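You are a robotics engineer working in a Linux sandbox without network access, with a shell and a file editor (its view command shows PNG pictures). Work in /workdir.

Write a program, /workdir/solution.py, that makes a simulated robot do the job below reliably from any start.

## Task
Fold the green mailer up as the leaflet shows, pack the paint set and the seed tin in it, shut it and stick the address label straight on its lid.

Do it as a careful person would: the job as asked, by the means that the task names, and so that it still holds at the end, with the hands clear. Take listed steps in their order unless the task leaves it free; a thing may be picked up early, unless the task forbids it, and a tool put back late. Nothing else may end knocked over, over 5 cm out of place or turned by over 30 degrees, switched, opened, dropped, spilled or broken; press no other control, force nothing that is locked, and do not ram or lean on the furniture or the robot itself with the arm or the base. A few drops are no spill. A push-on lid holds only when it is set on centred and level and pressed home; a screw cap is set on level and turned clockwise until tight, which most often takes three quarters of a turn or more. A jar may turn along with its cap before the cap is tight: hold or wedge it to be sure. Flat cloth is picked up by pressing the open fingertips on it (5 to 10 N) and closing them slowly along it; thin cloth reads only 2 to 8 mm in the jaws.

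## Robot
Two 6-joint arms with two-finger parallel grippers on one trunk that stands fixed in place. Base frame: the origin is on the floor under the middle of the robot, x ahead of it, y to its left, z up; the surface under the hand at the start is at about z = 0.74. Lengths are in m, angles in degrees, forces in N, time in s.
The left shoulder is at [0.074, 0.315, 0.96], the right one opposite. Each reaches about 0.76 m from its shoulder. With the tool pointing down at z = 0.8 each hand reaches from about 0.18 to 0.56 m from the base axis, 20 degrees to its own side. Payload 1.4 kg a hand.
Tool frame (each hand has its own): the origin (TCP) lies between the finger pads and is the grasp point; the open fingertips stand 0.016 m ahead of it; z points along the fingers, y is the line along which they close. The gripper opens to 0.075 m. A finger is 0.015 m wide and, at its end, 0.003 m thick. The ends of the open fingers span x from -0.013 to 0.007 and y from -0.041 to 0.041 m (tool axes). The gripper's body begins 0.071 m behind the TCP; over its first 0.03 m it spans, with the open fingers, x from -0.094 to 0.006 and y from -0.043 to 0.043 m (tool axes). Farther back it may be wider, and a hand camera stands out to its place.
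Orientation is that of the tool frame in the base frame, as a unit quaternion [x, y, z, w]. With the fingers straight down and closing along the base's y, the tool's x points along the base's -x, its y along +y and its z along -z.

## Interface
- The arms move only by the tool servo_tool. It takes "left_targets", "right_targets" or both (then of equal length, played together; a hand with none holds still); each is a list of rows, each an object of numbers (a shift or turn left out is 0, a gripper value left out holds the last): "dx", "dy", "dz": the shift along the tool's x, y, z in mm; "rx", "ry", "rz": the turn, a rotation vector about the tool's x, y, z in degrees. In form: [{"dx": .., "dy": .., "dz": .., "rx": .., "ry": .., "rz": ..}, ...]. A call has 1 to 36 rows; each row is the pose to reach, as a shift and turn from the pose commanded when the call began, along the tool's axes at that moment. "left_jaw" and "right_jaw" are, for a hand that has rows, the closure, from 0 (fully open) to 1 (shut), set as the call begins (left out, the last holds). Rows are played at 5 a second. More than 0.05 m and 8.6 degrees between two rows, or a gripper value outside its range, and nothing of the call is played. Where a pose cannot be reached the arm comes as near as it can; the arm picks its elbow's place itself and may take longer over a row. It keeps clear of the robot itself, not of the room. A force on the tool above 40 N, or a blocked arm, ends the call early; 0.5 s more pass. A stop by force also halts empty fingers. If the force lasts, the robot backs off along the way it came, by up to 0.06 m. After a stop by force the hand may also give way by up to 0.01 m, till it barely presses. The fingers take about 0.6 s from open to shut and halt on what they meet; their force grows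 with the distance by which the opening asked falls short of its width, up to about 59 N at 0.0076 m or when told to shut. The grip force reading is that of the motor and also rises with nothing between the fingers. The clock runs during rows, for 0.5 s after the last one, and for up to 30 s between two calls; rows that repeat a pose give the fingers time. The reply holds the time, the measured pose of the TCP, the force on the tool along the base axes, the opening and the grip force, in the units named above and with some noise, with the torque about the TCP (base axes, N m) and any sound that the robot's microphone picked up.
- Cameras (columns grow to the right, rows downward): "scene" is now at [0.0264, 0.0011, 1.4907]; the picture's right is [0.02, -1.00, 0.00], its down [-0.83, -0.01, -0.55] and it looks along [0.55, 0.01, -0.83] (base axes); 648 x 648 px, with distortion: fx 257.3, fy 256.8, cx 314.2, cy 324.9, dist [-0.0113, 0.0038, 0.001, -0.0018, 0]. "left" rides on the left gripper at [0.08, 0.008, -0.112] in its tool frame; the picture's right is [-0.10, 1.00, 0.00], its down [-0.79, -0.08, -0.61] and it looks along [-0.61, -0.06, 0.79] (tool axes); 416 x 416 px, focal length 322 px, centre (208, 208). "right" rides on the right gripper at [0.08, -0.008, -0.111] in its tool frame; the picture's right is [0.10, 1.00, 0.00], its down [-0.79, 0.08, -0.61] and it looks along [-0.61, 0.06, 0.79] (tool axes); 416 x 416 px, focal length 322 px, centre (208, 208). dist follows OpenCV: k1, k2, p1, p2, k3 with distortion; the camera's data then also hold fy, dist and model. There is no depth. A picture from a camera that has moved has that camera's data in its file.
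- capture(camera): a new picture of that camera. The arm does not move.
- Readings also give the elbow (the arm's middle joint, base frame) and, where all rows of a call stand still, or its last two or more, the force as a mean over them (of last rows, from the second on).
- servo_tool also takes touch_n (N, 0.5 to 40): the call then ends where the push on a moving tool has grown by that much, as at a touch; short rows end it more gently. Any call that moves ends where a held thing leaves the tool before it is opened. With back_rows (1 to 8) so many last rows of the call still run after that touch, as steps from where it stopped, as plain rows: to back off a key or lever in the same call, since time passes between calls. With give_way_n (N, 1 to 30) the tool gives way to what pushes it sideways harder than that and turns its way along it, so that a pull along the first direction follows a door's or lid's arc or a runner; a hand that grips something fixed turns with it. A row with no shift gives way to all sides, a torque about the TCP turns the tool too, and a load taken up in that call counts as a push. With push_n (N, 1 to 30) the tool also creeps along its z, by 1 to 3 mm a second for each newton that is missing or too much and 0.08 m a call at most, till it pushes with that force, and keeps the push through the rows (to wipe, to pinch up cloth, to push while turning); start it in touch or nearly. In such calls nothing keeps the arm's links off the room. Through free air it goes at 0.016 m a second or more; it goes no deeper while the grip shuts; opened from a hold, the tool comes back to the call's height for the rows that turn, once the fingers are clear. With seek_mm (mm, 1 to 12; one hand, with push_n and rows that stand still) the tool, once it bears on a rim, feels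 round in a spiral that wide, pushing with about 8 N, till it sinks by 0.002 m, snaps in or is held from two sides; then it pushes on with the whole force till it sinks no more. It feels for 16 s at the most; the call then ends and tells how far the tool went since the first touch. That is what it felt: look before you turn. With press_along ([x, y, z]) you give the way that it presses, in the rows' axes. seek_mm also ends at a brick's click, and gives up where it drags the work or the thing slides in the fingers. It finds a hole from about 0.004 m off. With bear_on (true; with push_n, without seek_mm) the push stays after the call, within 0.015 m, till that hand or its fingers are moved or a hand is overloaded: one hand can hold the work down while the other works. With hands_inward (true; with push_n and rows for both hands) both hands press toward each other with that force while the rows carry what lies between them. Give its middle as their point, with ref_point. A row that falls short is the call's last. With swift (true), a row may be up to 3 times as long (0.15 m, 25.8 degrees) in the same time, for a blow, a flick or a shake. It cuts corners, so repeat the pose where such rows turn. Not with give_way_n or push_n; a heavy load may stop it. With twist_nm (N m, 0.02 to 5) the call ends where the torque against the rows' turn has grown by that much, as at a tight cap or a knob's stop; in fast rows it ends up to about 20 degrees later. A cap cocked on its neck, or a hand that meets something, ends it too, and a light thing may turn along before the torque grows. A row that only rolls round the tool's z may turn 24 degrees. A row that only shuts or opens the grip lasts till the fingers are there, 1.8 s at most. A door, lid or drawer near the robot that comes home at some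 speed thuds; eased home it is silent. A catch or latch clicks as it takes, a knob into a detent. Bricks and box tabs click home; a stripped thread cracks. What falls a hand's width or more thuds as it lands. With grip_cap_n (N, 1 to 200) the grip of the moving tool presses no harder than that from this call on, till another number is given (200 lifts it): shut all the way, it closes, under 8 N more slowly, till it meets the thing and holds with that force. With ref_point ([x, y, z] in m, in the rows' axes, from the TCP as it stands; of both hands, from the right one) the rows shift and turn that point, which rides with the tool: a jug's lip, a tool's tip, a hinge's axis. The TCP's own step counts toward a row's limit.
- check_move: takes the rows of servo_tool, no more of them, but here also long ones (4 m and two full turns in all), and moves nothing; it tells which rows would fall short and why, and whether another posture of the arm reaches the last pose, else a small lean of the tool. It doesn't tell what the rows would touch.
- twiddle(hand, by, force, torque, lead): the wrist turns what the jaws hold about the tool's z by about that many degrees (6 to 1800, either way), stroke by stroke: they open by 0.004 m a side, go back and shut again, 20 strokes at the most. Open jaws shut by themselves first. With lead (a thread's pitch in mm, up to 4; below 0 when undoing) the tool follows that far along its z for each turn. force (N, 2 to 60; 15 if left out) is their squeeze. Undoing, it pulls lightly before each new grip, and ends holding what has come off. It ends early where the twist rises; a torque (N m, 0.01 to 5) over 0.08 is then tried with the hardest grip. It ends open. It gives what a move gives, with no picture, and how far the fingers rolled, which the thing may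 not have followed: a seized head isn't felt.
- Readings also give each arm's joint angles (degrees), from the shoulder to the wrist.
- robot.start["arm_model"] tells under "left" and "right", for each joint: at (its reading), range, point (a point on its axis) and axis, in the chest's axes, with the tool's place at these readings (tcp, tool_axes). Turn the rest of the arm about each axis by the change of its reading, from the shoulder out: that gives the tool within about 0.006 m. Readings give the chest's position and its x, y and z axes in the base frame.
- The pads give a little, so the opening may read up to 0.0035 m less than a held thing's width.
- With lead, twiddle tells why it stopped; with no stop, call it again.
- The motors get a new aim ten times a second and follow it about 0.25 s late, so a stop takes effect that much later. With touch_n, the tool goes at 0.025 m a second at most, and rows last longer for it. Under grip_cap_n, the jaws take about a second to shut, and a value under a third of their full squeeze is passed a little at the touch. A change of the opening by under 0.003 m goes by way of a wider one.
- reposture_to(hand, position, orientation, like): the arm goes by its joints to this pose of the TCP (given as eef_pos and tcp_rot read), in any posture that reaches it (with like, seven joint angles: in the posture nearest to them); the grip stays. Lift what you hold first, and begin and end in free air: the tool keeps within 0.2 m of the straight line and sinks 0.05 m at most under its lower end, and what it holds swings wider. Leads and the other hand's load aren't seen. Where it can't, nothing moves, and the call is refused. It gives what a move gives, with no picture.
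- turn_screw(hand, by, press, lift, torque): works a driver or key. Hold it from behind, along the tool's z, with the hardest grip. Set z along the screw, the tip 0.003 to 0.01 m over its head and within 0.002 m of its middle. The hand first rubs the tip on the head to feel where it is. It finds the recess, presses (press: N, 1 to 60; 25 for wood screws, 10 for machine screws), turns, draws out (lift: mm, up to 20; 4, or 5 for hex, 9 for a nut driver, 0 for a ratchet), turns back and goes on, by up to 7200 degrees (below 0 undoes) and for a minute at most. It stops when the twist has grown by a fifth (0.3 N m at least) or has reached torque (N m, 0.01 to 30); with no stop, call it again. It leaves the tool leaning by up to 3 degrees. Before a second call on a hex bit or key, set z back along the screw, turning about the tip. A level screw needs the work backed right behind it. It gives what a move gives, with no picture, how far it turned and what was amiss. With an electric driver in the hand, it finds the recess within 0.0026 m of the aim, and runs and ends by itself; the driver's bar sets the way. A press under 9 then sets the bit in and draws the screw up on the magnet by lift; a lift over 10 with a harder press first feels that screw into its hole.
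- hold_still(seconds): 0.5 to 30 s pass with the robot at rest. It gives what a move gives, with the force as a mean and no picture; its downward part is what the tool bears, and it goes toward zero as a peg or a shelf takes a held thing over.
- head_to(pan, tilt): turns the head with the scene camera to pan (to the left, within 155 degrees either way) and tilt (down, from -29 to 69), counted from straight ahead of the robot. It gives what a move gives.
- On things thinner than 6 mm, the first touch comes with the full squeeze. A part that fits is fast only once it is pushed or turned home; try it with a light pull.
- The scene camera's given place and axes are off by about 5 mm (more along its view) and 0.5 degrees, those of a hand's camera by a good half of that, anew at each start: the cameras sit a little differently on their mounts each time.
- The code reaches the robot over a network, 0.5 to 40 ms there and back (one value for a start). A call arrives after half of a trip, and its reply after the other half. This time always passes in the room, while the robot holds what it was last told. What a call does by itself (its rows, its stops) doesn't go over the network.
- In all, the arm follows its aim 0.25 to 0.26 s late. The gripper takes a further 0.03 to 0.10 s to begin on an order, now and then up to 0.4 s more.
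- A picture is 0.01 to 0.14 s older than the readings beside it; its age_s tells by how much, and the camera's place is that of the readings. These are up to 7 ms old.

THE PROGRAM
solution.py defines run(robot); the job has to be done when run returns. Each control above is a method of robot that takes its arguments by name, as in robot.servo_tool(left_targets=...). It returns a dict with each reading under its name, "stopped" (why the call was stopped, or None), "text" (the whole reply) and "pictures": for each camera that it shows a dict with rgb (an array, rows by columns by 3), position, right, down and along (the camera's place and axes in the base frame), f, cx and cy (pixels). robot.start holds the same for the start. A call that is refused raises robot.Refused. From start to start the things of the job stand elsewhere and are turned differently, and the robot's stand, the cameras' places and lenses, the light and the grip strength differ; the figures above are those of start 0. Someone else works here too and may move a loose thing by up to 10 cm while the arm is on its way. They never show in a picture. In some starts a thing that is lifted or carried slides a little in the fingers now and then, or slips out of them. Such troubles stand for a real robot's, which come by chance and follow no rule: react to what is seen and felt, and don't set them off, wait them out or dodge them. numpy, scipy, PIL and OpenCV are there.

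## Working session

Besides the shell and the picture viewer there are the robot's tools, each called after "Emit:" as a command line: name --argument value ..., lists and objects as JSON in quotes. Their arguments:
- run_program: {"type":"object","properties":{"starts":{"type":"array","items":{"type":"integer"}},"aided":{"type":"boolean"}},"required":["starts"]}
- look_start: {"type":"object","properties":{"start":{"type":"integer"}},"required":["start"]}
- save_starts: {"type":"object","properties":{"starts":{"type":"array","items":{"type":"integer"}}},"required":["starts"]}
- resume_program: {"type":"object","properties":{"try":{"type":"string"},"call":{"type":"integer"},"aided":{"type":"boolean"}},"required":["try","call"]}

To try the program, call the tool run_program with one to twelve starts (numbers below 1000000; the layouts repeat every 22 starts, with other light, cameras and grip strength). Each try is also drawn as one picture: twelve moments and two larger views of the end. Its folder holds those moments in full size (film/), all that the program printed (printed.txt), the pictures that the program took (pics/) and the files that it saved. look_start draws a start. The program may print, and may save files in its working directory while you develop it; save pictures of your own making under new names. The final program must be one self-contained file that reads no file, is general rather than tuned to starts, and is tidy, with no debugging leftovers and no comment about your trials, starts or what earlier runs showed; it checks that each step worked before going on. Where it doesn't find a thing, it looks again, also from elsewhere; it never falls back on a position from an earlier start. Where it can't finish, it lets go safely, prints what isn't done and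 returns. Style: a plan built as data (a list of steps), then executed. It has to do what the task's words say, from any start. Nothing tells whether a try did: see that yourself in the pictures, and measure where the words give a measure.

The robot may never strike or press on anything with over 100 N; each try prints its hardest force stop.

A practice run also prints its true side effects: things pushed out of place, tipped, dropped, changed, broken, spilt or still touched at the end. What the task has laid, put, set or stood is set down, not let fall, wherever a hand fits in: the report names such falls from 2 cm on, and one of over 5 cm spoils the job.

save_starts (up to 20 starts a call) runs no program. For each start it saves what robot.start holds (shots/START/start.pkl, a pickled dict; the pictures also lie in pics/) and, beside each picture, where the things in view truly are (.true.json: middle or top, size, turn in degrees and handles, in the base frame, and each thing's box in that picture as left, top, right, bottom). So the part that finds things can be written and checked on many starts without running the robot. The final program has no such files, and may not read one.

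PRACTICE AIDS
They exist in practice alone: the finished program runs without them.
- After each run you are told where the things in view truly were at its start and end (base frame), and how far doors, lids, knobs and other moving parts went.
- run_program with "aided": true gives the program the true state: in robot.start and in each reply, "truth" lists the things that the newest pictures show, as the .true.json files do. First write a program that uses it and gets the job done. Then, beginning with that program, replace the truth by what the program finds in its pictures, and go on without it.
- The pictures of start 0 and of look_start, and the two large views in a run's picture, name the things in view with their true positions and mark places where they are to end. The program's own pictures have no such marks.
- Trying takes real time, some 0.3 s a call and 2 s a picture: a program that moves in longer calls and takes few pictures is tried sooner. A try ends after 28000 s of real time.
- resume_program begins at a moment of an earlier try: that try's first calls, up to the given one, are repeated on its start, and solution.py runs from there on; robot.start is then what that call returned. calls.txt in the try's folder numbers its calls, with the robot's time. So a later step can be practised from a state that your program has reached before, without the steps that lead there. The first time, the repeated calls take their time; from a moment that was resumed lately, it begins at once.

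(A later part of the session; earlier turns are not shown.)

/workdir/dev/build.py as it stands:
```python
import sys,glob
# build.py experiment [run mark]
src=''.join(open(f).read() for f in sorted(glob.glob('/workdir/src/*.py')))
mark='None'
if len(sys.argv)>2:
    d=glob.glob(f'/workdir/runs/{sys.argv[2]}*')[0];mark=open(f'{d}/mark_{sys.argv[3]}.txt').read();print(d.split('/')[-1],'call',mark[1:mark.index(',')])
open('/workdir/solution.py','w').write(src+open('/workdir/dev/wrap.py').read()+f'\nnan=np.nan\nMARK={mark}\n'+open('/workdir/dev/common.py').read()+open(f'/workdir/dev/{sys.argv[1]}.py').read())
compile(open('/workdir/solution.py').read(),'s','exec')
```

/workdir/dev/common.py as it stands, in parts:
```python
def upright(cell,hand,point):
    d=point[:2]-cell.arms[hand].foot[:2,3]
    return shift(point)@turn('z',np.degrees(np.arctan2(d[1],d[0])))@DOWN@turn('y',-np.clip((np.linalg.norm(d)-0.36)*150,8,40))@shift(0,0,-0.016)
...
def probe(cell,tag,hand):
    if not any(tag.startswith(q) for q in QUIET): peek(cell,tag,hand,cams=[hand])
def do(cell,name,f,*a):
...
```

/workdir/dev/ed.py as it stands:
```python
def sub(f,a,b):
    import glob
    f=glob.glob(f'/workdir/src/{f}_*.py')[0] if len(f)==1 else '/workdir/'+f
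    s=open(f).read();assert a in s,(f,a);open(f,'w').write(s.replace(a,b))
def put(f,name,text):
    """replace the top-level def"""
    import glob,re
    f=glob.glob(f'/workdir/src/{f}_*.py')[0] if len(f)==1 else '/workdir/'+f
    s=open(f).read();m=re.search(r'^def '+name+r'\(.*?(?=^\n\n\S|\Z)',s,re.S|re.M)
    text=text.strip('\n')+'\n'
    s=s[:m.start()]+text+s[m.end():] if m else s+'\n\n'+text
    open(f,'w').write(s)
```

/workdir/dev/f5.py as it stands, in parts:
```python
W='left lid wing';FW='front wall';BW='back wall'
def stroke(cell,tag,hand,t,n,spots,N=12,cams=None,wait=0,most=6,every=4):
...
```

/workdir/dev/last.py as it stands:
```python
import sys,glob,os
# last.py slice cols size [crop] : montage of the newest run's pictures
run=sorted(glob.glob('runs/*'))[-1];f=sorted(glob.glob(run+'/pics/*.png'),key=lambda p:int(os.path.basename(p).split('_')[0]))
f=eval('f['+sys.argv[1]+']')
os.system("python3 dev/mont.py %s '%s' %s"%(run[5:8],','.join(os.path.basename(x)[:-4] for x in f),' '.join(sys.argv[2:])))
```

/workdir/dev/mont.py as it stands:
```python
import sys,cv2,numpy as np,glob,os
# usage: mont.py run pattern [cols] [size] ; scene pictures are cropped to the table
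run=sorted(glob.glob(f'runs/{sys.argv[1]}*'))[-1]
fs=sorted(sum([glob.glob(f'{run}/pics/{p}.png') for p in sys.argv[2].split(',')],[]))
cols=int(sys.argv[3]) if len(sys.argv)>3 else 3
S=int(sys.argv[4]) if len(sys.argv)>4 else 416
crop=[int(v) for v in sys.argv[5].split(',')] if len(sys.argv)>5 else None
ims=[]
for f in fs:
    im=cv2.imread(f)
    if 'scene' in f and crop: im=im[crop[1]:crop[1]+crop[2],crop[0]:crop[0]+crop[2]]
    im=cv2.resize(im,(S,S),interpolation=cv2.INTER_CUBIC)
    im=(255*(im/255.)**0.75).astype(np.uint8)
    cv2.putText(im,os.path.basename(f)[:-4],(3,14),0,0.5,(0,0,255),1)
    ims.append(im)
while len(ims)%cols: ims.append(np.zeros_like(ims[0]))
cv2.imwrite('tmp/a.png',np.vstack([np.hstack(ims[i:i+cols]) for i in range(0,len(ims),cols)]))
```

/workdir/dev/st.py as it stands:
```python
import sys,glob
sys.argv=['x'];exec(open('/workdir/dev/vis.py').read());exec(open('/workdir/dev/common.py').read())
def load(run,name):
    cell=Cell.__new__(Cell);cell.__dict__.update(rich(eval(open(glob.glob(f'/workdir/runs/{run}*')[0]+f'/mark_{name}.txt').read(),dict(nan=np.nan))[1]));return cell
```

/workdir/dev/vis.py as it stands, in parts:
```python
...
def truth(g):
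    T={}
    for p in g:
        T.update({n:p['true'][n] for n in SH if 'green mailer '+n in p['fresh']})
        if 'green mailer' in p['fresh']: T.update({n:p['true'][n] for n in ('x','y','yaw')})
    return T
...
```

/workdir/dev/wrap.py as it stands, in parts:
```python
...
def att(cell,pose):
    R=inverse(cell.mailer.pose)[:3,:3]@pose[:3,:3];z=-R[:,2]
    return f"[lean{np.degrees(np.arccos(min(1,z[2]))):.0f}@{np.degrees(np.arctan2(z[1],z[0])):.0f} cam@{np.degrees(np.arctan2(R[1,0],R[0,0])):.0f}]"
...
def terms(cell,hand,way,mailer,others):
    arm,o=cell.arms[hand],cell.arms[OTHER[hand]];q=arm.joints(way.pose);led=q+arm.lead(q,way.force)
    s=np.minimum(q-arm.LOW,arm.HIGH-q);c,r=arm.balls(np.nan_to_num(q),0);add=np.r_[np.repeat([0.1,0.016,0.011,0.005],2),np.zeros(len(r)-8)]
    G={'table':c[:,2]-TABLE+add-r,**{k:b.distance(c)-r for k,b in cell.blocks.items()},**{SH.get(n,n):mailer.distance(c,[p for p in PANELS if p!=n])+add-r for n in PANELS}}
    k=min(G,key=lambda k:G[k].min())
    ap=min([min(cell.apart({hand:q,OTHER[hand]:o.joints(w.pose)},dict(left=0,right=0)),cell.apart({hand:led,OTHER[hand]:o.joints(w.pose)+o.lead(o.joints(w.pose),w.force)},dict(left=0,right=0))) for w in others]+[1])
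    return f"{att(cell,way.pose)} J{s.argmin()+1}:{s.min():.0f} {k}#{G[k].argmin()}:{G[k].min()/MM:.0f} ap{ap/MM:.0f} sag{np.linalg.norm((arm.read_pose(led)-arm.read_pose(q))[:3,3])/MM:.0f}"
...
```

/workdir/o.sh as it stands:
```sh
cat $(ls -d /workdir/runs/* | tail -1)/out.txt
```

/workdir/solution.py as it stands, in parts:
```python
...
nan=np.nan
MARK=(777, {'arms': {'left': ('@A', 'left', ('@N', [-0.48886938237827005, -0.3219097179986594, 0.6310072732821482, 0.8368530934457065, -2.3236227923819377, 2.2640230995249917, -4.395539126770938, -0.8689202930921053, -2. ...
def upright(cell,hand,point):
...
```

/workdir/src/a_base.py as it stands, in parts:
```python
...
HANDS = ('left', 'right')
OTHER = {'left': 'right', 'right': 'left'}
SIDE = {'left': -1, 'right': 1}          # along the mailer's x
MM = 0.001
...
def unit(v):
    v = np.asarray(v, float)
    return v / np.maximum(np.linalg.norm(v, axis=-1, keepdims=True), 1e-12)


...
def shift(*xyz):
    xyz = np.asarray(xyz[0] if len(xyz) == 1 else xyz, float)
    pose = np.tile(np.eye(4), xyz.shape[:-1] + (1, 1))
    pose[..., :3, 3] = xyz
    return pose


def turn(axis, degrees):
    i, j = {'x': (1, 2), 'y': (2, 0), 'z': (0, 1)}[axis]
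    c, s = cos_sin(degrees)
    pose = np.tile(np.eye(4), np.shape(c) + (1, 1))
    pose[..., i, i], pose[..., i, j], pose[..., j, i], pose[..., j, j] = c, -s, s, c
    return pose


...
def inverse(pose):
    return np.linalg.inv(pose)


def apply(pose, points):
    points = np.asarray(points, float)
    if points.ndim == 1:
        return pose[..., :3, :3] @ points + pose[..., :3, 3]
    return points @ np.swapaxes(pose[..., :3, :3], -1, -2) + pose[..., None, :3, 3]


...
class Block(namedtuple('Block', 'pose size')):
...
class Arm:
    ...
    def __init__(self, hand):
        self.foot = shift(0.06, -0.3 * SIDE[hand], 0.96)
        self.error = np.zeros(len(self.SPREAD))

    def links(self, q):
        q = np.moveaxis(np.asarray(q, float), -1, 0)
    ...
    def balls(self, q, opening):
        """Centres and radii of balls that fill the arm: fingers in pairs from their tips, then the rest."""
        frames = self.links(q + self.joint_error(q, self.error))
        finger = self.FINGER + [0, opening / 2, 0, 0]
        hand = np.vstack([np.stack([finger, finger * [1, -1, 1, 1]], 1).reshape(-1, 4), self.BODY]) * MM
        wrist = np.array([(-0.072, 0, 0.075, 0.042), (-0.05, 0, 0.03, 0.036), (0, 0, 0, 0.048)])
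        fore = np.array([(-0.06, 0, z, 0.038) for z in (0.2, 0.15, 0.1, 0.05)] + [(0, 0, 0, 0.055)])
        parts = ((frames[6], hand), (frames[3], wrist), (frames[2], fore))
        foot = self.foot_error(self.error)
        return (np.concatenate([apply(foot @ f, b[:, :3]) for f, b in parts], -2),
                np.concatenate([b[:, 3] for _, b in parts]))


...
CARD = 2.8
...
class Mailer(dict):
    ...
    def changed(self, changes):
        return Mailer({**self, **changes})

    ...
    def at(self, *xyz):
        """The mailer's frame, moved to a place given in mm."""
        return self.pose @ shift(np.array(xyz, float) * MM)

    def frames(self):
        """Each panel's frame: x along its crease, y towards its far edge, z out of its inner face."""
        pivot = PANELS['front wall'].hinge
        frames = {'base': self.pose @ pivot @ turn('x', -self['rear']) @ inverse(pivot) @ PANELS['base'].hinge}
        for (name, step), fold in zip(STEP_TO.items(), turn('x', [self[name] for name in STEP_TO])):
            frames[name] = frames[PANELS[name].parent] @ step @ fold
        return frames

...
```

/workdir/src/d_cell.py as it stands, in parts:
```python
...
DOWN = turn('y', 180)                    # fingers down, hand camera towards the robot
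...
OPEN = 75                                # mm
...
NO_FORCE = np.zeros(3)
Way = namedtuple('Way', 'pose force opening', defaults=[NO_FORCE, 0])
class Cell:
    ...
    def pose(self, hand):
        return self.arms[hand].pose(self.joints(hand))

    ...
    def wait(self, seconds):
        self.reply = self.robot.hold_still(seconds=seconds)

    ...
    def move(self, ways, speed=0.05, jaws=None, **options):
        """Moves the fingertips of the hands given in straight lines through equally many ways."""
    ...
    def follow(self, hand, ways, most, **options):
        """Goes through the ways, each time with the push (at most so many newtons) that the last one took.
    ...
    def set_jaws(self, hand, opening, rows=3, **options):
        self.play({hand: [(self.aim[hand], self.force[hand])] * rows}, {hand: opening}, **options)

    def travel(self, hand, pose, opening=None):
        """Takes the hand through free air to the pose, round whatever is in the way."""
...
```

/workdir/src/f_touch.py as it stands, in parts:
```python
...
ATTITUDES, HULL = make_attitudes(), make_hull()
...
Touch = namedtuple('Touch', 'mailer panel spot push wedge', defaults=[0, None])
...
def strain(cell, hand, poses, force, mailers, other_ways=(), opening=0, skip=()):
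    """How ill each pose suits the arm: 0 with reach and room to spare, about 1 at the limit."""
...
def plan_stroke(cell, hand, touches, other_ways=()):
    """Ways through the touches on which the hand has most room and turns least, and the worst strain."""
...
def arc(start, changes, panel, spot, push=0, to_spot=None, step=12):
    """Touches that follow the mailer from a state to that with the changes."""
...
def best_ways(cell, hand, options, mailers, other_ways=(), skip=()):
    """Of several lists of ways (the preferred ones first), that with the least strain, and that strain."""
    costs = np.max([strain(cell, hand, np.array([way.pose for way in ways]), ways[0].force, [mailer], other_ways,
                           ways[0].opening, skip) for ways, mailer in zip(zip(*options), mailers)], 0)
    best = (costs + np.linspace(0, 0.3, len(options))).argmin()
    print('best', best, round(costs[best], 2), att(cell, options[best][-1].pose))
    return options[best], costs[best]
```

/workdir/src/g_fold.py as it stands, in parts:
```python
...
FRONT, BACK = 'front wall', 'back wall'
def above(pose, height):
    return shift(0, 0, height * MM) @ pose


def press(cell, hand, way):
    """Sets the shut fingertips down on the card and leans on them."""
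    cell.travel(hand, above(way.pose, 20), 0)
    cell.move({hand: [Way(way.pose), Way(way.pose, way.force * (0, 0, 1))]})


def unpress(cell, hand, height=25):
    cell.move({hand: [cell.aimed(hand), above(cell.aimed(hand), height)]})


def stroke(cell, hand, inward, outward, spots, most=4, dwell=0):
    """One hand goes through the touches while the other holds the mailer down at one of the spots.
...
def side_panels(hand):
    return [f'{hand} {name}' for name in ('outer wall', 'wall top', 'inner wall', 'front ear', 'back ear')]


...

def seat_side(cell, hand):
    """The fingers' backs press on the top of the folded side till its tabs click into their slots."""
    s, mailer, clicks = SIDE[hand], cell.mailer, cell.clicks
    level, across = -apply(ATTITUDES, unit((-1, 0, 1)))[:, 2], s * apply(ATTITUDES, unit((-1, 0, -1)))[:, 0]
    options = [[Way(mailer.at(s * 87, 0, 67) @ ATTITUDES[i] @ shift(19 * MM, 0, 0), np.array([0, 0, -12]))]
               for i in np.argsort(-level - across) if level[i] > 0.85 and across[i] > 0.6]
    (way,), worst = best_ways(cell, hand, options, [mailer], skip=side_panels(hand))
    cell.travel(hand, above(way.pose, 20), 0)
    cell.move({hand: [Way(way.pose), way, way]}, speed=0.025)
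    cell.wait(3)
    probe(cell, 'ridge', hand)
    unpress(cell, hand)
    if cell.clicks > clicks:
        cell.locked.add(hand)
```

View /workdir/tmp/a.png

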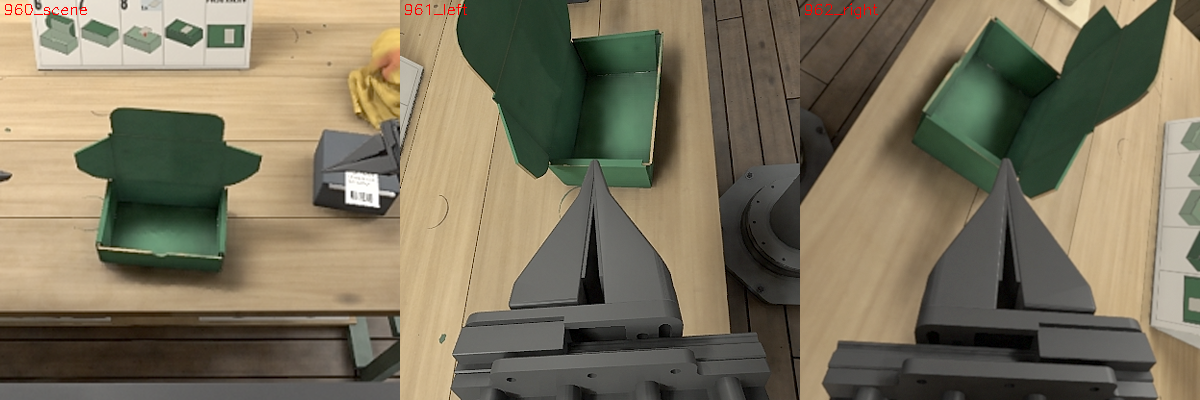

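```bash
cd /workdir && cat > tmp/e.py <<'EOF'
exec(open('dev/ed.py').read())
sub('g',"level, across = -apply(ATTITUDES, unit((-1, 0, 1)))[:, 2], s * apply(ATTITUDES, unit((-1, 0, -1)))[:, 0]","level, (across, _, rise) = -apply(ATTITUDES, unit((-1, 0, 1)))[:, 2], apply(ATTITUDES, unit((-1, 0, -1))).T")
sub('g',"for i in np.argsort(-level - across) if level[i] > 0.85 and across[i] > 0.6]","for i in np.argsort(-level - s * across) if level[i] > 0.82 and s * across[i] > 0.6 and rise[i] > 0.12]")
EOF
python3 tmp/e.py; python3 - <<'EOF'
import json,numpy as np
for s in range(22):
    T={t['name']:t for t in json.load(open(f'/workdir/shots/{s}/pics/000_scene.true.json'))['things']}
    o=f'{s:2d}'
    for n,f in (('paint set',0.3),('seed tin',0.3),('address label',-0.3)):
        if n not in T: o+=' | -';continue
        c=np.array(T[n]['centre'][:2]);d=c-(0.06,f);h=np.degrees(np.arctan2(d[1],d[0]))
        o+=f" | {c[0]:.2f} {c[1]:5.2f} r{np.linalg.norm(d):.2f} rel{(T[n]['yaw']+(90 if f<0 else 0)-h+90)%180-90:4.0f} {T[n]['size'][:2] if s in (0,7) else ''}"
    print(o)
EOF
```

```text
 0 | 0.62  0.47 r0.59 rel  48 [0.09, 0.034] | 0.71  0.43 r0.66 rel  53 [0.05, 0.05] | 0.43 -0.28 r0.37 rel   2 [0.05, 0.076]
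 1 | 0.40  0.36 r0.35 rel -50  | 0.46  0.43 r0.42 rel -58  | 0.44 -0.23 r0.38 rel -40 
 2 | 0.60  0.43 r0.56 rel -44  | 0.65  0.51 r0.62 rel -50  | 0.48 -0.25 r0.42 rel   1 
 3 | 0.55  0.30 r0.49 rel -18  | 0.58  0.39 r0.53 rel -27  | 0.45 -0.35 r0.39 rel  16 
 4 | 0.39  0.54 r0.40 rel -53  | 0.36  0.45 r0.33 rel -44  | 0.39 -0.26 r0.33 rel -18 
 5 | 0.39  0.32 r0.33 rel -10  | 0.40  0.41 r0.36 rel -24  | 0.42 -0.26 r0.36 rel -14 
 6 | 0.58  0.37 r0.52 rel  79  | 0.67  0.36 r0.61 rel  80  | 0.46 -0.35 r0.40 rel  -2 
 7 | - | 0.70  0.42 r0.66 rel  59 [0.05, 0.05] | -
 8 | 0.49  0.44 r0.45 rel  29  | 0.56  0.38 r0.50 rel  38  | 0.46 -0.29 r0.40 rel -14 
 9 | 0.58  0.57 r0.59 rel -68  | 0.53  0.50 r0.51 rel -65  | 0.44 -0.20 r0.39 rel -13 
10 | 0.60  0.19 r0.55 rel -83  | 0.51  0.19 r0.46 rel -82  | 0.38 -0.41 r0.34 rel  29 
11 | 0.72  0.39 r0.67 rel  86  | 0.64  0.39 r0.58 rel  86  | -
12 | 0.49  0.33 r0.43 rel  34  | 0.55  0.26 r0.49 rel  43  | 0.54 -0.41 r0.50 rel  21 
13 | 0.42  0.37 r0.37 rel -11  | 0.42  0.46 r0.40 rel -24  | 0.41 -0.29 r0.35 rel -11 
14 | 0.45  0.36 r0.39 rel  28  | 0.39  0.44 r0.36 rel  16  | 0.45 -0.35 r0.39 rel  10 
15 | 0.43  0.46 r0.40 rel  82  | 0.35  0.43 r0.31 rel  80  | 0.41 -0.29 r0.35 rel  19 
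16 | 0.46  0.45 r0.43 rel -14  | 0.47  0.36 r0.41 rel  -2  | 0.47 -0.29 r0.41 rel -11 
17 | - | 0.55  0.49 r0.52 rel  11  | 0.48 -0.26 r0.42 rel   4 
18 | 0.40  0.48 r0.39 rel -86  | 0.48  0.53 r0.48 rel -86  | 0.40 -0.24 r0.34 rel -11 
19 | 0.59  0.35 r0.53 rel -55  | 0.52  0.29 r0.46 rel -49  | 0.39 -0.39 r0.34 rel  22 
20 | 0.37  0.40 r0.32 rel  21  | 0.42  0.33 r0.37 rel  34  | 0.42 -0.35 r0.36 rel  18 
21 | 0.64  0.31 r0.58 rel   1  | 0.64  0.22 r0.59 rel  10  | 0.46 -0.39 r0.41 rel  31 
```

```bash
cd /workdir && cat > tmp/e.py <<'EOF'
exec(open('dev/ed.py').read())
sub('a',"        self.error = np.zeros(len(self.SPREAD))\n","        self.error = np.zeros(len(self.SPREAD))\n        self.load = []                   # balls that fill what the hand carries\n")
sub('a',".reshape(-1, 4), self.BODY]) * MM",".reshape(-1, 4), self.BODY, *self.load]) * MM")
put('f','plan_ridge','''
def plan_ridge(cell, hand, mailers, other_ways=()):
    """The best way to press on top of the hand's side of the box with the backs of the fingers."""
    s, level = SIDE[hand], -apply(ATTITUDES, unit((-1, 0, 1)))[:, 2]
    across, _, rise = apply(ATTITUDES, unit((-1, 0, -1))).T
    options = [[Way(cell.mailer.at(s * 87, 0, 67) @ ATTITUDES[i] @ shift(19 * MM, 0, 0), np.array([0, 0, -12]))] * len(mailers)
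               for i in np.argsort(-level - s * across) if level[i] > 0.82 and s * across[i] > 0.6 and rise[i] > 0.12]
    ways, cost = best_ways(cell, hand, options, mailers, other_ways, side_panels(hand))
    return ways[0], cost
''')
put('g','seat_side','''
def seat_side(cell, hand):
    """Presses on top of the folded side till its tabs click into their slots."""
    clicks = cell.clicks
    way, worst = plan_ridge(cell, hand, [cell.mailer])
    press(cell, hand, way)
    cell.wait(3)
    probe(cell, 'ridge', hand)
    unpress(cell, hand)
    if cell.clicks > clicks:
        cell.locked.add(hand)
''')
sub('g',"Way(way.pose, way.force * (0, 0, 1))]})","Way(way.pose, way.force * (0, 0, 1))]}, speed=0.035)")
EOF
python3 tmp/e.py
cat > src/h_pack.py <<'EOF'


# -------------------------------------------------------------------------------------- packing

PAINTS, TIN = 'paint set', 'seed tin'
BERTH = {PAINTS: -42, TIN: 36}           # along the mailer's x


def grasp(middle, tilt, lean=0):
    """The tool's pose with its pads on both sides of a thing, leaning back along the thing's x."""
    return middle @ shift(0, 0, 2.5 * MM) @ turn('x', lean) @ DOWN @ turn('y', -tilt) @ shift(MM, 0, -9 * MM)


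def plan_packing(cell, hand, name):
    """The ways to take hold of the thing and to set it down in the box, and the worst strain."""
    block, mailer = cell.blocks[name], cell.mailer
    width, height = block.size[1] / MM, block.size[2] / MM
    turns, places = ((0, 180), (3, 5)) if name == PAINTS else (range(0, 360, 15), (4, 12, 20))
    plans = []
    for tilt in range(25, 56, 5):
        picks = [[Way(above(grasp(block.pose @ turn('z', yaw), tilt, lean), abs(lean) / 3), opening=OPEN)]
                 for lean in (0, 5, -5, 10, -10) for yaw in turns]
        drops = [[Way(above(grasp(mailer.at(BERTH[name], y, CARD + height / 2) @ turn('z', 90 + yaw), tilt), z), opening=width + 10)
                  for z in (85, 40, 0)] for yaw in (0, -10, 10) for y in places]
        (pick,), pick_cost = best_ways(cell, hand, picks, [mailer], skip=(name, 'board'))
        drop, drop_cost = best_ways(cell, hand, drops, [mailer] * 3, skip=(name,))
        plans.append((pick, drop, max(pick_cost, drop_cost)))
    return min(plans, key=lambda plan: plan[2] + 2 * abs(plan[0].pose[2, 1]))


def pack(cell, hand, name):
    block = cell.blocks[name]
    pick, drop, worst = plan_packing(cell, hand, name)
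    print(name, worst, att(cell, pick.pose), att(cell, drop[-1].pose))
    cell.travel(hand, above(pick.pose, 50), OPEN)
    probe(cell, 'over', hand)
    cell.move({hand: [pick] * 2})
    cell.set_jaws(hand, 0, 6, grip_cap_n=25)
    probe(cell, 'gripped', hand)
    cell.move({hand: [above(pick.pose, 30)]})
    del cell.blocks[name]
    length, width, _ = np.array(block.size) / MM
    cell.arms[hand].load = [(*apply(inverse(pick.pose) @ block.pose, (x * MM, 0, 0)) / MM, width / 2 + 3)
                            for x in np.linspace(-1, 1, 5) * (length - width) * 0.6]
    cell.travel(hand, drop[0].pose)
    probe(cell, 'carried', hand)
    cell.move({hand: [above(drop[-1].pose, 8)]})
    cell.move({hand: [Way(drop[-1].pose, np.array([0, 0, -1.5]))] * 2}, speed=0.02)
    probe(cell, 'down', hand)
    cell.set_jaws(hand, drop[-1].opening)
    cell.arms[hand].load = []
    unpress(cell, hand, 75)
    cell.blocks[name] = Block(drop[-1].pose @ inverse(pick.pose) @ block.pose, block.size)
EOF
cat > src/i_shut.py <<'EOF'


# ------------------------------------------------------------------------------------- shutting

FLAP = 'tuck flap'


def fold_wing(cell, hand):
    s, mailer, wing = SIDE[hand], cell.mailer, hand + ' lid wing'
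    x, y = s * 122, 160
    fold = arc(mailer.changed({'lid': mailer['lid'] + 4}), {wing: 146, 'lid': 0}, wing, (x, y, 0), 2.5, step=16)
    ease = arc(fold[-1].mailer, {wing: 75}, wing, (x, y, 0), 0, (x, y, 10))
    stroke(cell, hand, [Touch(mailer, wing, (s * 150, y, 12)), Touch(mailer, wing, (x, y, 10))] + fold, ease,
           [(-7, 0), (-7, -12)], 4.5, 20)
    cell.mailer[wing] = 85


def fold_flap(cell, hand):
    """Pinches the tuck flap and turns it about its crease, while the lid stays upright."""
    s, mailer = SIDE[hand], cell.mailer
    states = [mailer] + [mailer.changed({FLAP: angle, 'lid': 0}) for angle in range(22, 113, 15)]
    options = [[Way(frame @ shift(x * MM, 42 * MM, 0) @ turn('z', -s * slant) @ turn('x', 90) @ turn('z', roll))
                for frame in frames] for frames in [[state.frames()[FLAP] for state in states]]
               for x in (s * 50, s * 60) for slant in range(0, 71, 10) for roll in (0, 180)]
    hold, _ = plan_ridge(cell, OTHER[hand], states[::7])
    ways, worst = best_ways(cell, hand, options, states, [hold], [FLAP])
    press(cell, OTHER[hand], hold)
    cell.travel(hand, ways[0].pose @ shift(0, 0, -50 * MM), 30)
    cell.move({hand: [ways[0]] * 2})
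    probe(cell, 'astride', hand)
    cell.set_jaws(hand, 0, 6, grip_cap_n=60)
    probe(cell, 'pinched', hand)
    cell.move({hand: ways[1:]})
    cell.wait(20)
    probe(cell, 'turned', hand)
    cell.move({hand: ways[:3:-1]})
    cell.set_jaws(hand, 20)
    cell.move({hand: [ways[4].pose @ shift(0, 0, -50 * MM)]})
    unpress(cell, OTHER[hand])
    cell.mailer.update({FLAP: 64, 'lid': 0})


def lower_lid(cell, hand):
    """With the fingertips astride the flap's crease, presses the lid down so that its wings go in."""
    s, mailer = SIDE[hand], cell.mailer
    states = [mailer.changed({'lid': angle}) for angle in np.linspace(mailer['lid'], 80, 9)]
    crests = [apply(state.frames()[FLAP], (s * 15 * MM, 0, 0)) for state in states]
    options = [[Way(shift(crest) @ turn('z', mailer['yaw']) @ turn('y', s * lean) @ turn('z', roll) @ DOWN @ shift(0, 0, -15 * MM),
                    np.array([0, 0, -np.interp(state['lid'], (10, 30, 80), (5, 3.5, 1.8))]), 20)
                for state, crest in zip(states, crests)] for lean in (10, 20, 0, 30, 40) for roll in (0, 180)]
    ways, worst = best_ways(cell, hand, options, states)
    cell.travel(hand, above(ways[0].pose, 25), 20)
    cell.follow(hand, ways, 6, speed=0.035)
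    cell.wait(20)
    cell.move({hand: [Way(way.pose) for way in ways[:3:-1]] + [above(ways[4].pose, 25)]})
    cell.mailer['lid'] = 48


def tuck_flap(cell, hand):
    """Pushes the flap in behind the front wall, while the other hand backs the box."""
    s, mailer = SIDE[hand], cell.mailer
    spot = (s * 6, 262, 0)
    bend = arc(mailer, {FLAP: 114, 'lid': 50}, FLAP, spot, (1, 4.5))
    lower = arc(bend[-1].mailer, {FLAP: 109, 'lid': 70}, FLAP, spot, 4.5, step=7)[1:]
    leave = [Touch(mailer.changed({FLAP: 95, 'lid': 66}), FLAP, (*spot[:2], gap)) for gap in (0, 20)]
    backstop = [Touch(mailer, BACK, (-s * 6, 100, gap), push) for gap, push in ((15, 0), (0, 0), (0, 3))]
    stops, cost = plan_stroke(cell, OTHER[hand], backstop)
    ways, worst = plan_stroke(cell, hand, [Touch(mailer, FLAP, (*spot[:2], 15))] + bend + lower + leave, stops)
    print(cost, worst, att(cell, stops[1].pose), *[att(cell, w.pose) for w in ways[::3]])
    cell.travel(OTHER[hand], stops[0].pose, 0)
    cell.travel(hand, ways[0].pose, 0)
    ahead = unit(stops[2].force)
    for way, touch in zip(ways[1:], bend + lower + leave):
        drag = touch.mailer.frames()[FLAP][:3, 1] * np.interp(touch.mailer['lid'], (50, 70), (0, 1.5)) * (touch.push > 0)
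        cell.move({hand: [Way(way.pose, way.force + drag)], OTHER[hand]: [Way(stops[1].pose, 0.85 * ahead * (way.force @ ahead))]})
        probe(cell, 'tuck', hand)
    unpress(cell, OTHER[hand], 60)
    cell.mailer.update({FLAP: 97, 'lid': 68})


def press_lid(cell, hand):
    mailer, spot = cell.mailer, (SIDE[hand] * 10, 215, 0)
    down = arc(mailer, {'lid': 182 - mailer[BACK], FLAP: 88}, 'lid', spot, (2, 4), step=6)
    ways, worst = plan_stroke(cell, hand, [Touch(mailer, 'lid', (*spot[:2], 15))] + down)
    cell.travel(hand, ways[0].pose, 0)
    cell.follow(hand, ways[1:], 8, speed=0.03)
    cell.wait(30)
    probe(cell, 'shut', hand)
    unpress(cell, hand, 50)
    cell.mailer.update({FLAP: 90, 'lid': 90})
EOF
cat >> dev/common.py <<'EOF'
def true_block(cell,name):
    t=cell.robot.truth[name];g=cell.gauge
    return Block(shift(np.array(t['centre'])+(g[0]*MM,g[1]*MM,0))@turn('z',t['yaw']),tuple(t['size']))
EOF
cat > dev/f12.py <<'EOF'
QUIET=['a','f']
def main(cell):
    g=cell.gauge
    cell.blocks[PAINTS]=Block(shift(0.459+g[0]*MM,0.448+g[1]*MM,0.758)@turn('z',6),(0.09,0.034,0.018))
    cell.blocks[TIN]=Block(shift(0.468+g[0]*MM,0.358+g[1]*MM,0.758)@turn('z',6),(0.05,0.05,0.018))
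    cell.blocks['board']=Block(shift(0.456,0.405,0.7445)@turn('z',6),(0.13,0.18,0.009))
    do(cell,'tin',pack,'left',TIN)
    do(cell,'paints',pack,'left',PAINTS)
    for h in HANDS: do(cell,'w'+h,fold_wing,h)
    do(cell,'flap',fold_flap,'left')
    QUIET.pop()
    do(cell,'lower',lower_lid,'left')
    do(cell,'tuck',tuck_flap,'left')
    do(cell,'shut',press_lid,'left')
EOF
sed -i "s/    print('best', best.*/    told_best(cell, best, costs[best], options[best])/" src/f_touch.py
cat >> dev/wrap.py <<'EOF'
def told_best(cell,best,cost,ways):
    who=sys._getframe(2).f_code.co_name
    if who not in('plan_packing',): print(who,'best',best,round(cost,2),att(cell,ways[0].pose),att(cell,ways[-1].pose))
EOF
python3 dev/build.py f12 058 sright && python3 dev/fake.py | grep -v ' #[0-9]* '
```

```text
058_start16 call 897
seed tin 0.7224889136094788 [lean45@-79 cam@-79] [lean45@-100 cam@-100]
     misfit
paint set 0.6233787628986307 [lean30@-79 cam@-79] [lean30@-90 cam@-90]
     misfit
   hold0 1.1 [lean20@-90 cam@-137] J6:22 F#14:11 ap26 sag88
fold_wing strain 1.09 hold [lean20@-90 cam@-137] [ -7. -12.] push [lean60@-167 cam@-49] [lean70@-158 cam@-53]
     misfit
   hold0 0.8 [lean20@-150 cam@163] J6:48 F#14:11 ap33 sag78
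fold_wing strain 0.77 hold [lean20@-150 cam@163] [ -7. -12.] push [lean60@13 cam@-60] [lean60@-0 cam@-63] [lean80@-11 cam@-87] [lean70@-11 cam@-74]
     misfit
plan_ridge best 11 0.33 [lean40@-0 cam@-143] [lean40@-0 cam@-143]
fold_flap best 0 99.0 [lean0@-90 cam@-0] [lean110@-90 cam@-0]
[('main', 1590), ('do', 1571), ('fold_flap', 1381), ('travel', 778)] Trouble('the left hand cannot reach')
 cpu 38
```

```bash
cd /workdir && cat > tmp/t.py <<'EOF'
exec(open('dev/st.py').read())
cell=load('058','sright');m=cell.mailer;m.update({'left lid wing':85,'right lid wing':85,'lid':0})
for x,y,yaw in ((410,10,-95),(470,0,-90),(350,0,-90)):
  m.update(x=x,y=y,yaw=yaw)
  hand='left';s=-1
  for roll in (0,180):
   for slant in (20,40,50,60,70,80):
    o=f'{x} roll{roll} sl{slant}: '
    for a in (0,45,80,110):
      st=m.changed({FLAP:a});P=st.frames()[FLAP]@shift(s*55*MM,42*MM,0)@turn('z',-s*slant)@turn('x',90)@turn('z',roll)
      o+=' | '+terms(cell,hand,Way(P),st.changed({FLAP:a}),[]).replace(' ap1000 sag0','').split('] ')[1]+f' {strain(cell,hand,P[None],NO_FORCE,[st],skip=[FLAP])[0]:.1f}'
    print(o)
EOF
python3 tmp/t.py
```

```text
410 roll0 sl20:  | J4:6 tuck#6:5 0.6 | J6:8 tuck#6:5 0.4 | J4:13 tuck#7:5 0.1 | J4:-44 Lw#10:3 99.0
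410 roll0 sl40:  | J6:12 tuck#6:4 0.2 | J6:13 tuck#6:4 0.2 | J4:13 tuck#6:4 0.2 | J4:-35 Lw#6:-1 99.0
410 roll0 sl50:  | J6:13 tuck#6:3 0.2 | J6:14 tuck#6:3 0.1 | J4:15 tuck#6:3 0.1 | J4:-29 Lw#6:-3 99.0
410 roll0 sl60:  | J6:12 tuck#6:1 0.2 | J6:14 tuck#6:1 0.1 | J4:17 tuck#6:1 0.0 | J4:-22 Lw#6:-4 99.0
410 roll0 sl70:  | J6:10 tuck#6:0 0.3 | J6:13 tuck#6:0 0.1 | J5:17 tuck#6:0 0.2 | J4:-15 Lw#6:-4 99.0
410 roll0 sl80:  | J6:-0 tuck#6:-1 1.8 | J5:6 tuck#6:-1 1.0 | J5:7 tuck#6:-1 1.0 | J4:-6 Lw#6:-3 99.0
410 roll180 sl20:  | J1:nan mast#39:174 ap1000 sagnan 99.0 | J6:50 tuck#5:5 0.0 | J4:18 tuck#4:5 0.0 | J4:-42 tuck#4:5 99.0
410 roll180 sl40:  | J4:12 tuck#5:5 0.2 | J6:44 tuck#5:5 0.0 | J4:11 tuck#4:5 0.3 | J4:-43 tuck#5:5 99.0
410 roll180 sl50:  | J4:20 tuck#5:5 0.0 | J6:43 tuck#5:5 0.0 | J4:9 tuck#5:5 0.4 | J4:-40 tuck#5:5 99.0
410 roll180 sl60:  | J5:23 tuck#5:5 0.0 | J5:33 tuck#5:5 0.0 | J4:9 tuck#5:5 0.4 | J4:-36 Lw#9:3 99.0
410 roll180 sl70:  | J5:13 tuck#5:5 0.1 | J5:20 tuck#5:5 0.0 | J4:9 tuck#5:5 0.4 | J4:-31 Lw#9:1 99.0
410 roll180 sl80:  | J5:4 tuck#7:5 0.8 | J5:8 tuck#7:5 0.4 | J4:9 tuck#7:5 0.4 | J4:-23 Lw#9:3 99.0
470 roll0 sl20:  | J1:nan mast#39:174 ap1000 sagnan 99.0 | J6:5 tuck#6:5 0.7 | J6:16 tuck#7:5 0.0 | J4:-33 Lw#10:3 99.0
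470 roll0 sl40:  | J6:6 tuck#6:4 0.6 | J6:9 tuck#6:4 0.4 | J6:18 tuck#6:4 0.0 | J4:-24 Lw#6:-1 99.0
470 roll0 sl50:  | J6:6 tuck#6:3 0.6 | J6:10 tuck#6:3 0.3 | J6:18 tuck#6:3 0.0 | J4:-19 Lw#6:-3 99.0
470 roll0 sl60:  | J6:4 tuck#6:1 0.8 | J6:9 tuck#6:1 0.4 | J6:18 tuck#6:1 0.0 | J4:-12 Lw#6:-4 99.0
470 roll0 sl70:  | J6:-3 tuck#6:0 99.0 | J6:6 tuck#6:0 0.6 | J6:17 tuck#6:0 0.1 | J4:-4 Lw#6:-4 99.0
470 roll0 sl80:  | J6:-21 tuck#6:-1 99.0 | J6:-1 tuck#6:-1 99.0 | J5:12 tuck#6:-1 0.6 | J4:5 Lw#6:-3 2.6
470 roll180 sl20:  | J1:nan mast#39:174 ap1000 sagnan 99.0 | J6:51 tuck#5:5 0.0 | J4:25 tuck#4:5 0.0 | J4:-30 tuck#4:5 99.0
470 roll180 sl40:  | J1:nan mast#39:174 ap1000 sagnan 99.0 | J6:47 tuck#5:5 0.0 | J4:17 tuck#5:5 0.0 | J4:-30 tuck#5:5 99.0
470 roll180 sl50:  | J3:10 tuck#5:5 0.3 | J6:46 tuck#5:5 0.0 | J4:15 tuck#5:5 0.1 | J4:-28 tuck#5:5 99.0
470 roll180 sl60:  | J5:25 tuck#5:5 0.0 | J5:37 tuck#5:5 0.0 | J4:14 tuck#5:5 0.1 | J4:-25 Lw#9:3 99.0
470 roll180 sl70:  | J5:15 tuck#5:5 0.1 | J5:25 tuck#5:5 0.0 | J4:14 tuck#5:5 0.1 | J4:-19 Lw#9:1 99.0
470 roll180 sl80:  | J5:6 tuck#6:5 0.6 | J5:13 tuck#7:5 0.2 | J4:14 tuck#7:5 0.1 | J4:-11 Lw#9:3 99.0
350 roll0 sl20:  | J6:-1 tuck#6:5 99.0 | J6:-1 tuck#6:5 99.0 | J3:8 tuck#7:5 0.5 | J4:-59 stand#34:-14 99.0
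350 roll0 sl40:  | J6:1 tuck#6:4 1.1 | J6:4 tuck#6:4 0.8 | J4:2 tuck#7:4 1.0 | J4:-50 Lw#6:-1 99.0
350 roll0 sl50:  | J6:1 tuck#6:3 1.1 | J6:6 tuck#6:3 0.6 | J4:2 tuck#6:3 1.0 | J4:-43 Lw#6:-3 99.0
350 roll0 sl60:  | J6:-2 tuck#6:1 99.0 | J6:5 tuck#6:1 0.7 | J4:3 tuck#6:1 0.9 | J4:-35 Lw#6:-4 99.0
350 roll0 sl70:  | J6:-10 tuck#6:0 99.0 | J6:3 tuck#6:0 1.0 | J4:4 tuck#6:0 0.9 | J4:-26 Lw#6:-4 99.0
350 roll0 sl80:  | J6:-29 tuck#6:-1 99.0 | J6:-5 tuck#7:-1 99.0 | J4:5 tuck#6:-1 1.2 | J4:-15 Lw#6:-3 99.0
350 roll180 sl20:  | J4:13 tuck#5:5 0.2 | J3:45 tuck#5:5 0.0 | J3:18 tuck#4:5 0.0 | J4:-51 stand#33:-19 99.0
350 roll180 sl40:  | J4:31 tuck#5:5 0.0 | J3:34 tuck#5:5 0.0 | J4:6 tuck#4:5 0.6 | J4:-54 stand#34:-20 99.0
350 roll180 sl50:  | J5:36 tuck#5:5 0.0 | J3:30 tuck#5:5 0.0 | J4:1 tuck#4:5 1.1 | J4:-53 stand#34:-20 99.0
350 roll180 sl60:  | J5:26 tuck#5:5 0.0 | J3:27 tuck#5:5 0.0 | J4:-2 tuck#5:5 99.0 | J4:-50 stand#34:-11 99.0
350 roll180 sl70:  | J5:17 tuck#5:5 0.0 | J3:25 tuck#5:5 0.0 | J4:-4 tuck#5:5 99.0 | J4:-44 Lw#9:1 99.0
350 roll180 sl80:  | J5:9 tuck#6:5 0.4 | J5:18 tuck#6:5 0.0 | J4:-6 tuck#7:5 99.0 | J4:-35 Lw#9:3 99.0
```

```bash
cd /workdir && cat > tmp/e.py <<'EOF'
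exec(open('dev/ed.py').read())
sub('i',"for angle in range(22, 113, 15)]","for angle in range(16, 89, 12)]")
sub('i',"for slant in range(0, 71, 10)","for slant in range(20, 71, 10)")
EOF
python3 tmp/e.py; python3 dev/build.py f12 058 sright && python3 dev/fake.py | grep -v ' #[0-9]* ' | tail -n +11
```

```text
058_start16 call 897
plan_ridge best 11 0.33 [lean40@-0 cam@-143] [lean40@-0 cam@-143]
fold_flap best 22 0.67 [lean70@-180 cam@-1] [lean89@-160 cam@-70]
     misfit
lower_lid best 6 0.09 [lean30@-180 cam@180] [lean30@-180 cam@180]
     misfit
0.035381509448887974 0.010255539384261752 [lean50@15 cam@-75] [lean50@-90 cam@180] [lean50@-90 cam@180] [lean50@-90 cam@180] [lean50@-90 cam@180]
     misfit
     misfit
 cpu 63
```

Emit:
resume_program --try "058_start16" --call 897 --aided true

```text
start 16: the program ran to its end; ended at 1472 s after 152 calls; force stops 1, the hardest at 40 N; side effects: kit box right roll is still touched; picture: runs/059_start16/film.png
truly, at the start (base frame, m): green mailer middle [0.44, 0.021, 0.741], turned -94.0 degrees; paint set middle [0.459, 0.448, 0.758], turned 6.0 degrees; green mailer inside top [0.444, 0.021, 0.743], turned -94.0 degrees; seed tin middle [0.468, 0.358, 0.758], turned 6.0 degrees; address label middle [0.467, -0.293, 0.815], turned -100.0 degrees; green mailer left front ear middle [0.36, 0.141, 0.741], turned to -0.0 degrees (shut 90.0, open 0.0); green mailer left wall top middle [0.45, 0.181, 0.741], turned to 0.0 degrees (shut 90.0, open 0.0); green mailer left inner wall middle [0.452, 0.215, 0.741], turned to 0.0 degrees (shut 90.0, open 0.0); green mailer left outer wall middle [0.447, 0.146, 0.741], turned to -0.0 degrees (shut 90.0, open 0.0); green mailer front wall middle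 [0.352, 0.026, 0.741], turned to 0.0 degrees (shut 90.0, open 0.0); green mailer left back ear middle [0.533, 0.13, 0.741], turned to 0.0 degrees (shut 90.0, open 0.0); label feeder middle [0.511, -0.301, 0.777], turned -100.0 degrees; gift board middle [0.464, 0.4, 0.744], turned 6.0 degrees; green mailer back wall middle [0.528, 0.016, 0.741], turned to -0.0 degrees (shut 90.0, open 0.0); green mailer right inner wall middle [0.428, -0.173, 0.741], turned to 0.0 degrees (shut 90.0, open 0.0); green mailer right front ear middle [0.346, -0.088, 0.741], turned to -0.0 degrees (shut 90.0, open 0.0)
truly, at the end (base frame, m): green mailer middle [0.406, 0.022, 0.741], turned -112.0 degrees; paint set middle [0.47, 0.393, 0.758], turned 6.0 degrees; green mailer inside top [0.41, 0.021, 0.743], turned -112.0 degrees; seed tin middle [0.415, -0.017, 0.752], turned -33.0 degrees; address label middle [0.467, -0.293, 0.815], turned -100.0 degrees; green mailer right wall top middle [0.372, -0.06, 0.805], turned to 87.7 degrees (shut 90.0, open 0.0); green mailer right inner wall middle [0.373, -0.058, 0.774], turned to 92.8 degrees (shut 90.0, open 0.0); green mailer right outer wall middle [0.37, -0.064, 0.773], turned to 90.0 degrees (shut 90.0, open 0.0); green mailer right front ear middle [0.34, -0.048, 0.774], turned to 89.6 degrees (shut 90.0, open 0.0); green mailer right lid wing middle [0.411, -0.093, 0.86], turned to 8.9 degrees (shut 90.0, open 0.0); green mailer front wall middle [0.351, 0.045, 0.773], turned to 84.2 degrees (shut 90.0, open 0.0); green mailer lid middle [0.455, 0.002, 0.859], turned to 1.4 degrees (shut 90.0, open 0.0); green mailer back wall middle [0.458, 0.001, 0.773], turned to 91.2 degrees (shut 90.0, open 0.0); green mailer tuck flap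 middle [0.452, 0.003, 0.942], turned to -1.2 degrees (shut 90.0, open 0.0); green mailer left wall top middle [0.441, 0.106, 0.805], turned to 81.6 degrees (shut 90.0, open 0.0); green mailer left inner wall middle [0.439, 0.102, 0.775], turned to 97.7 degrees (shut 90.0, open 0.0)
truly, parts that move: green mailer left front ear turns from 90 (shut) to 0 (open) degrees: -0 at the start, -0 to 89.5 on the way, 89.5 at the end; green mailer left wall top turns from 90 (shut) to 0 (open) degrees: 0 at the start, 0 to 81.9 on the way, 81.6 at the end; green mailer left inner wall turns from 90 (shut) to 0 (open) degrees: 0 at the start, 0 to 97.8 on the way, 97.7 at the end; green mailer left outer wall turns from 90 (shut) to 0 (open) degrees: -0 at the start, -0 to 89.6 on the way, 89.6 at the end; green mailer front wall turns from 90 (shut) to 0 (open) degrees: 0 at the start, 0 to 85.3 on the way, 84.2 at the end; green mailer left back ear turns from 90 (shut) to 0 (open) degrees: 0 at the start, 0 to 89.5 on the way, 89.5 at the end; green mailer back wall turns from 90 (shut) to 0 (open) degrees: -0 at the start, -0 to 91.2 on the way, 91.2 at the end; green mailer right inner wall turns from 90 (shut) to 0 (open) degrees: 0 at the start, 0 to 108.4 on the way, 92.8 at the end
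```

```bash
cd /workdir && sh o.sh && python3 dev/last.py -8: 4 300 200,200,260
```

```text
seed tin 0.7224889136094788 [lean45@-79 cam@-79] [lean45@-100 cam@-100]
1248 #902 over l[-351,17,64] e[-3,-6,-2] F[0.4,3.4,-2.4] w75 x=410 y=18 yaw=-95 Lw=22 Rfe=90 Rbe=90 Ro=90 Rt=80 Ri=99
1253 #907 gripped l[-351,15,15] e[-3,-8,-1] F[0.3,4.5,-4.7] w49 Lo=90
1262 #912 carried l[33,18,85] e[-4,-5,-10] F[-0.1,-0.3,2.3] w49 F=84 B=88 Lt=82
1265 #917 down l[31,16,8] e[-5,-7,-2] F[1.5,3.0,-4.5] w49 Lbe=90 Li=97
1278 #930 == tin y=16 Lfe=90
     misfit Lfe+6 Lt+8 Rfe+7 Rt+10 Rbe+10
paint set 0.6771687017688113 [lean30@-79 cam@-79] [lean30@-90 cam@-90]
1285 #933 over l[-442,3,68] e[-3,-3,2] F[0.6,2.3,-1.8] w75 
1292 #938 gripped l[-443,-2,15] e[-4,-8,-1] F[0.7,2.2,-1.6] w0 
1298 #943 carried l[-45,-1,89] e[-3,-6,-6] F[0.3,0.3,1.2] w0 
1301 #948 down l[-46,-5,7] e[-4,-10,-3] F[1.0,2.0,-3.5] w0 
1312 #959 == paints x=404 y=21 yaw=-101
     misfit Lfe+6 Lt+8 Li-6 Rfe+6 Rt+10 Rbe+33
   hold0 1.3 [lean20@-90 cam@-137] J6:14 paint set#2:9 ap27 sag86
fold_wing strain 1.26 hold [lean20@-90 cam@-137] [ -7. -12.] push [lean60@-167 cam@-60] [lean70@-158 cam@-59] [lean60@-167 cam@-60]
1366 #987 dwelt l[-59,40,94] e[-7,6,-12] F[4.8,5.1,3.6] w0 x=406 y=17 yaw=-104 B=83 lid=-5 Lw=16
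1380 #998 == wleft lid=-1 Lw=20
     misfit Lt+8 Rfe+13 Rt+10 Rbe+35
   hold0 0.8 [lean20@-150 cam@163] J6:39 paint set#3:9 ap41 sag78
fold_wing strain 0.76 hold [lean20@-150 cam@163] [ -7. -12.] push [lean60@13 cam@-84] [lean70@-11 cam@-103]
1442 #1032 dwelt r[59,59,110] e[6,17,3] F[-3.3,-2.5,-1.4] w0 B=91 lid=7 Rw=17
1462 #1045 == wright x=395 y=20 yaw=-113 lid=0 Rw=9
     misfit Lfe+13 Lt+8 Rbe+24 Rt+9 Li-24
plan_ridge best 11 3.86 [lean40@-0 cam@-143] [lean40@-0 cam@-143]
fold_flap best 6 1.04 [lean50@-178 cam@-3] [lean89@-140 cam@-50]
[('main', 1590), ('do', 1571), ('fold_flap', 1381), ('travel', 778)] Trouble('the left hand cannot reach')
```

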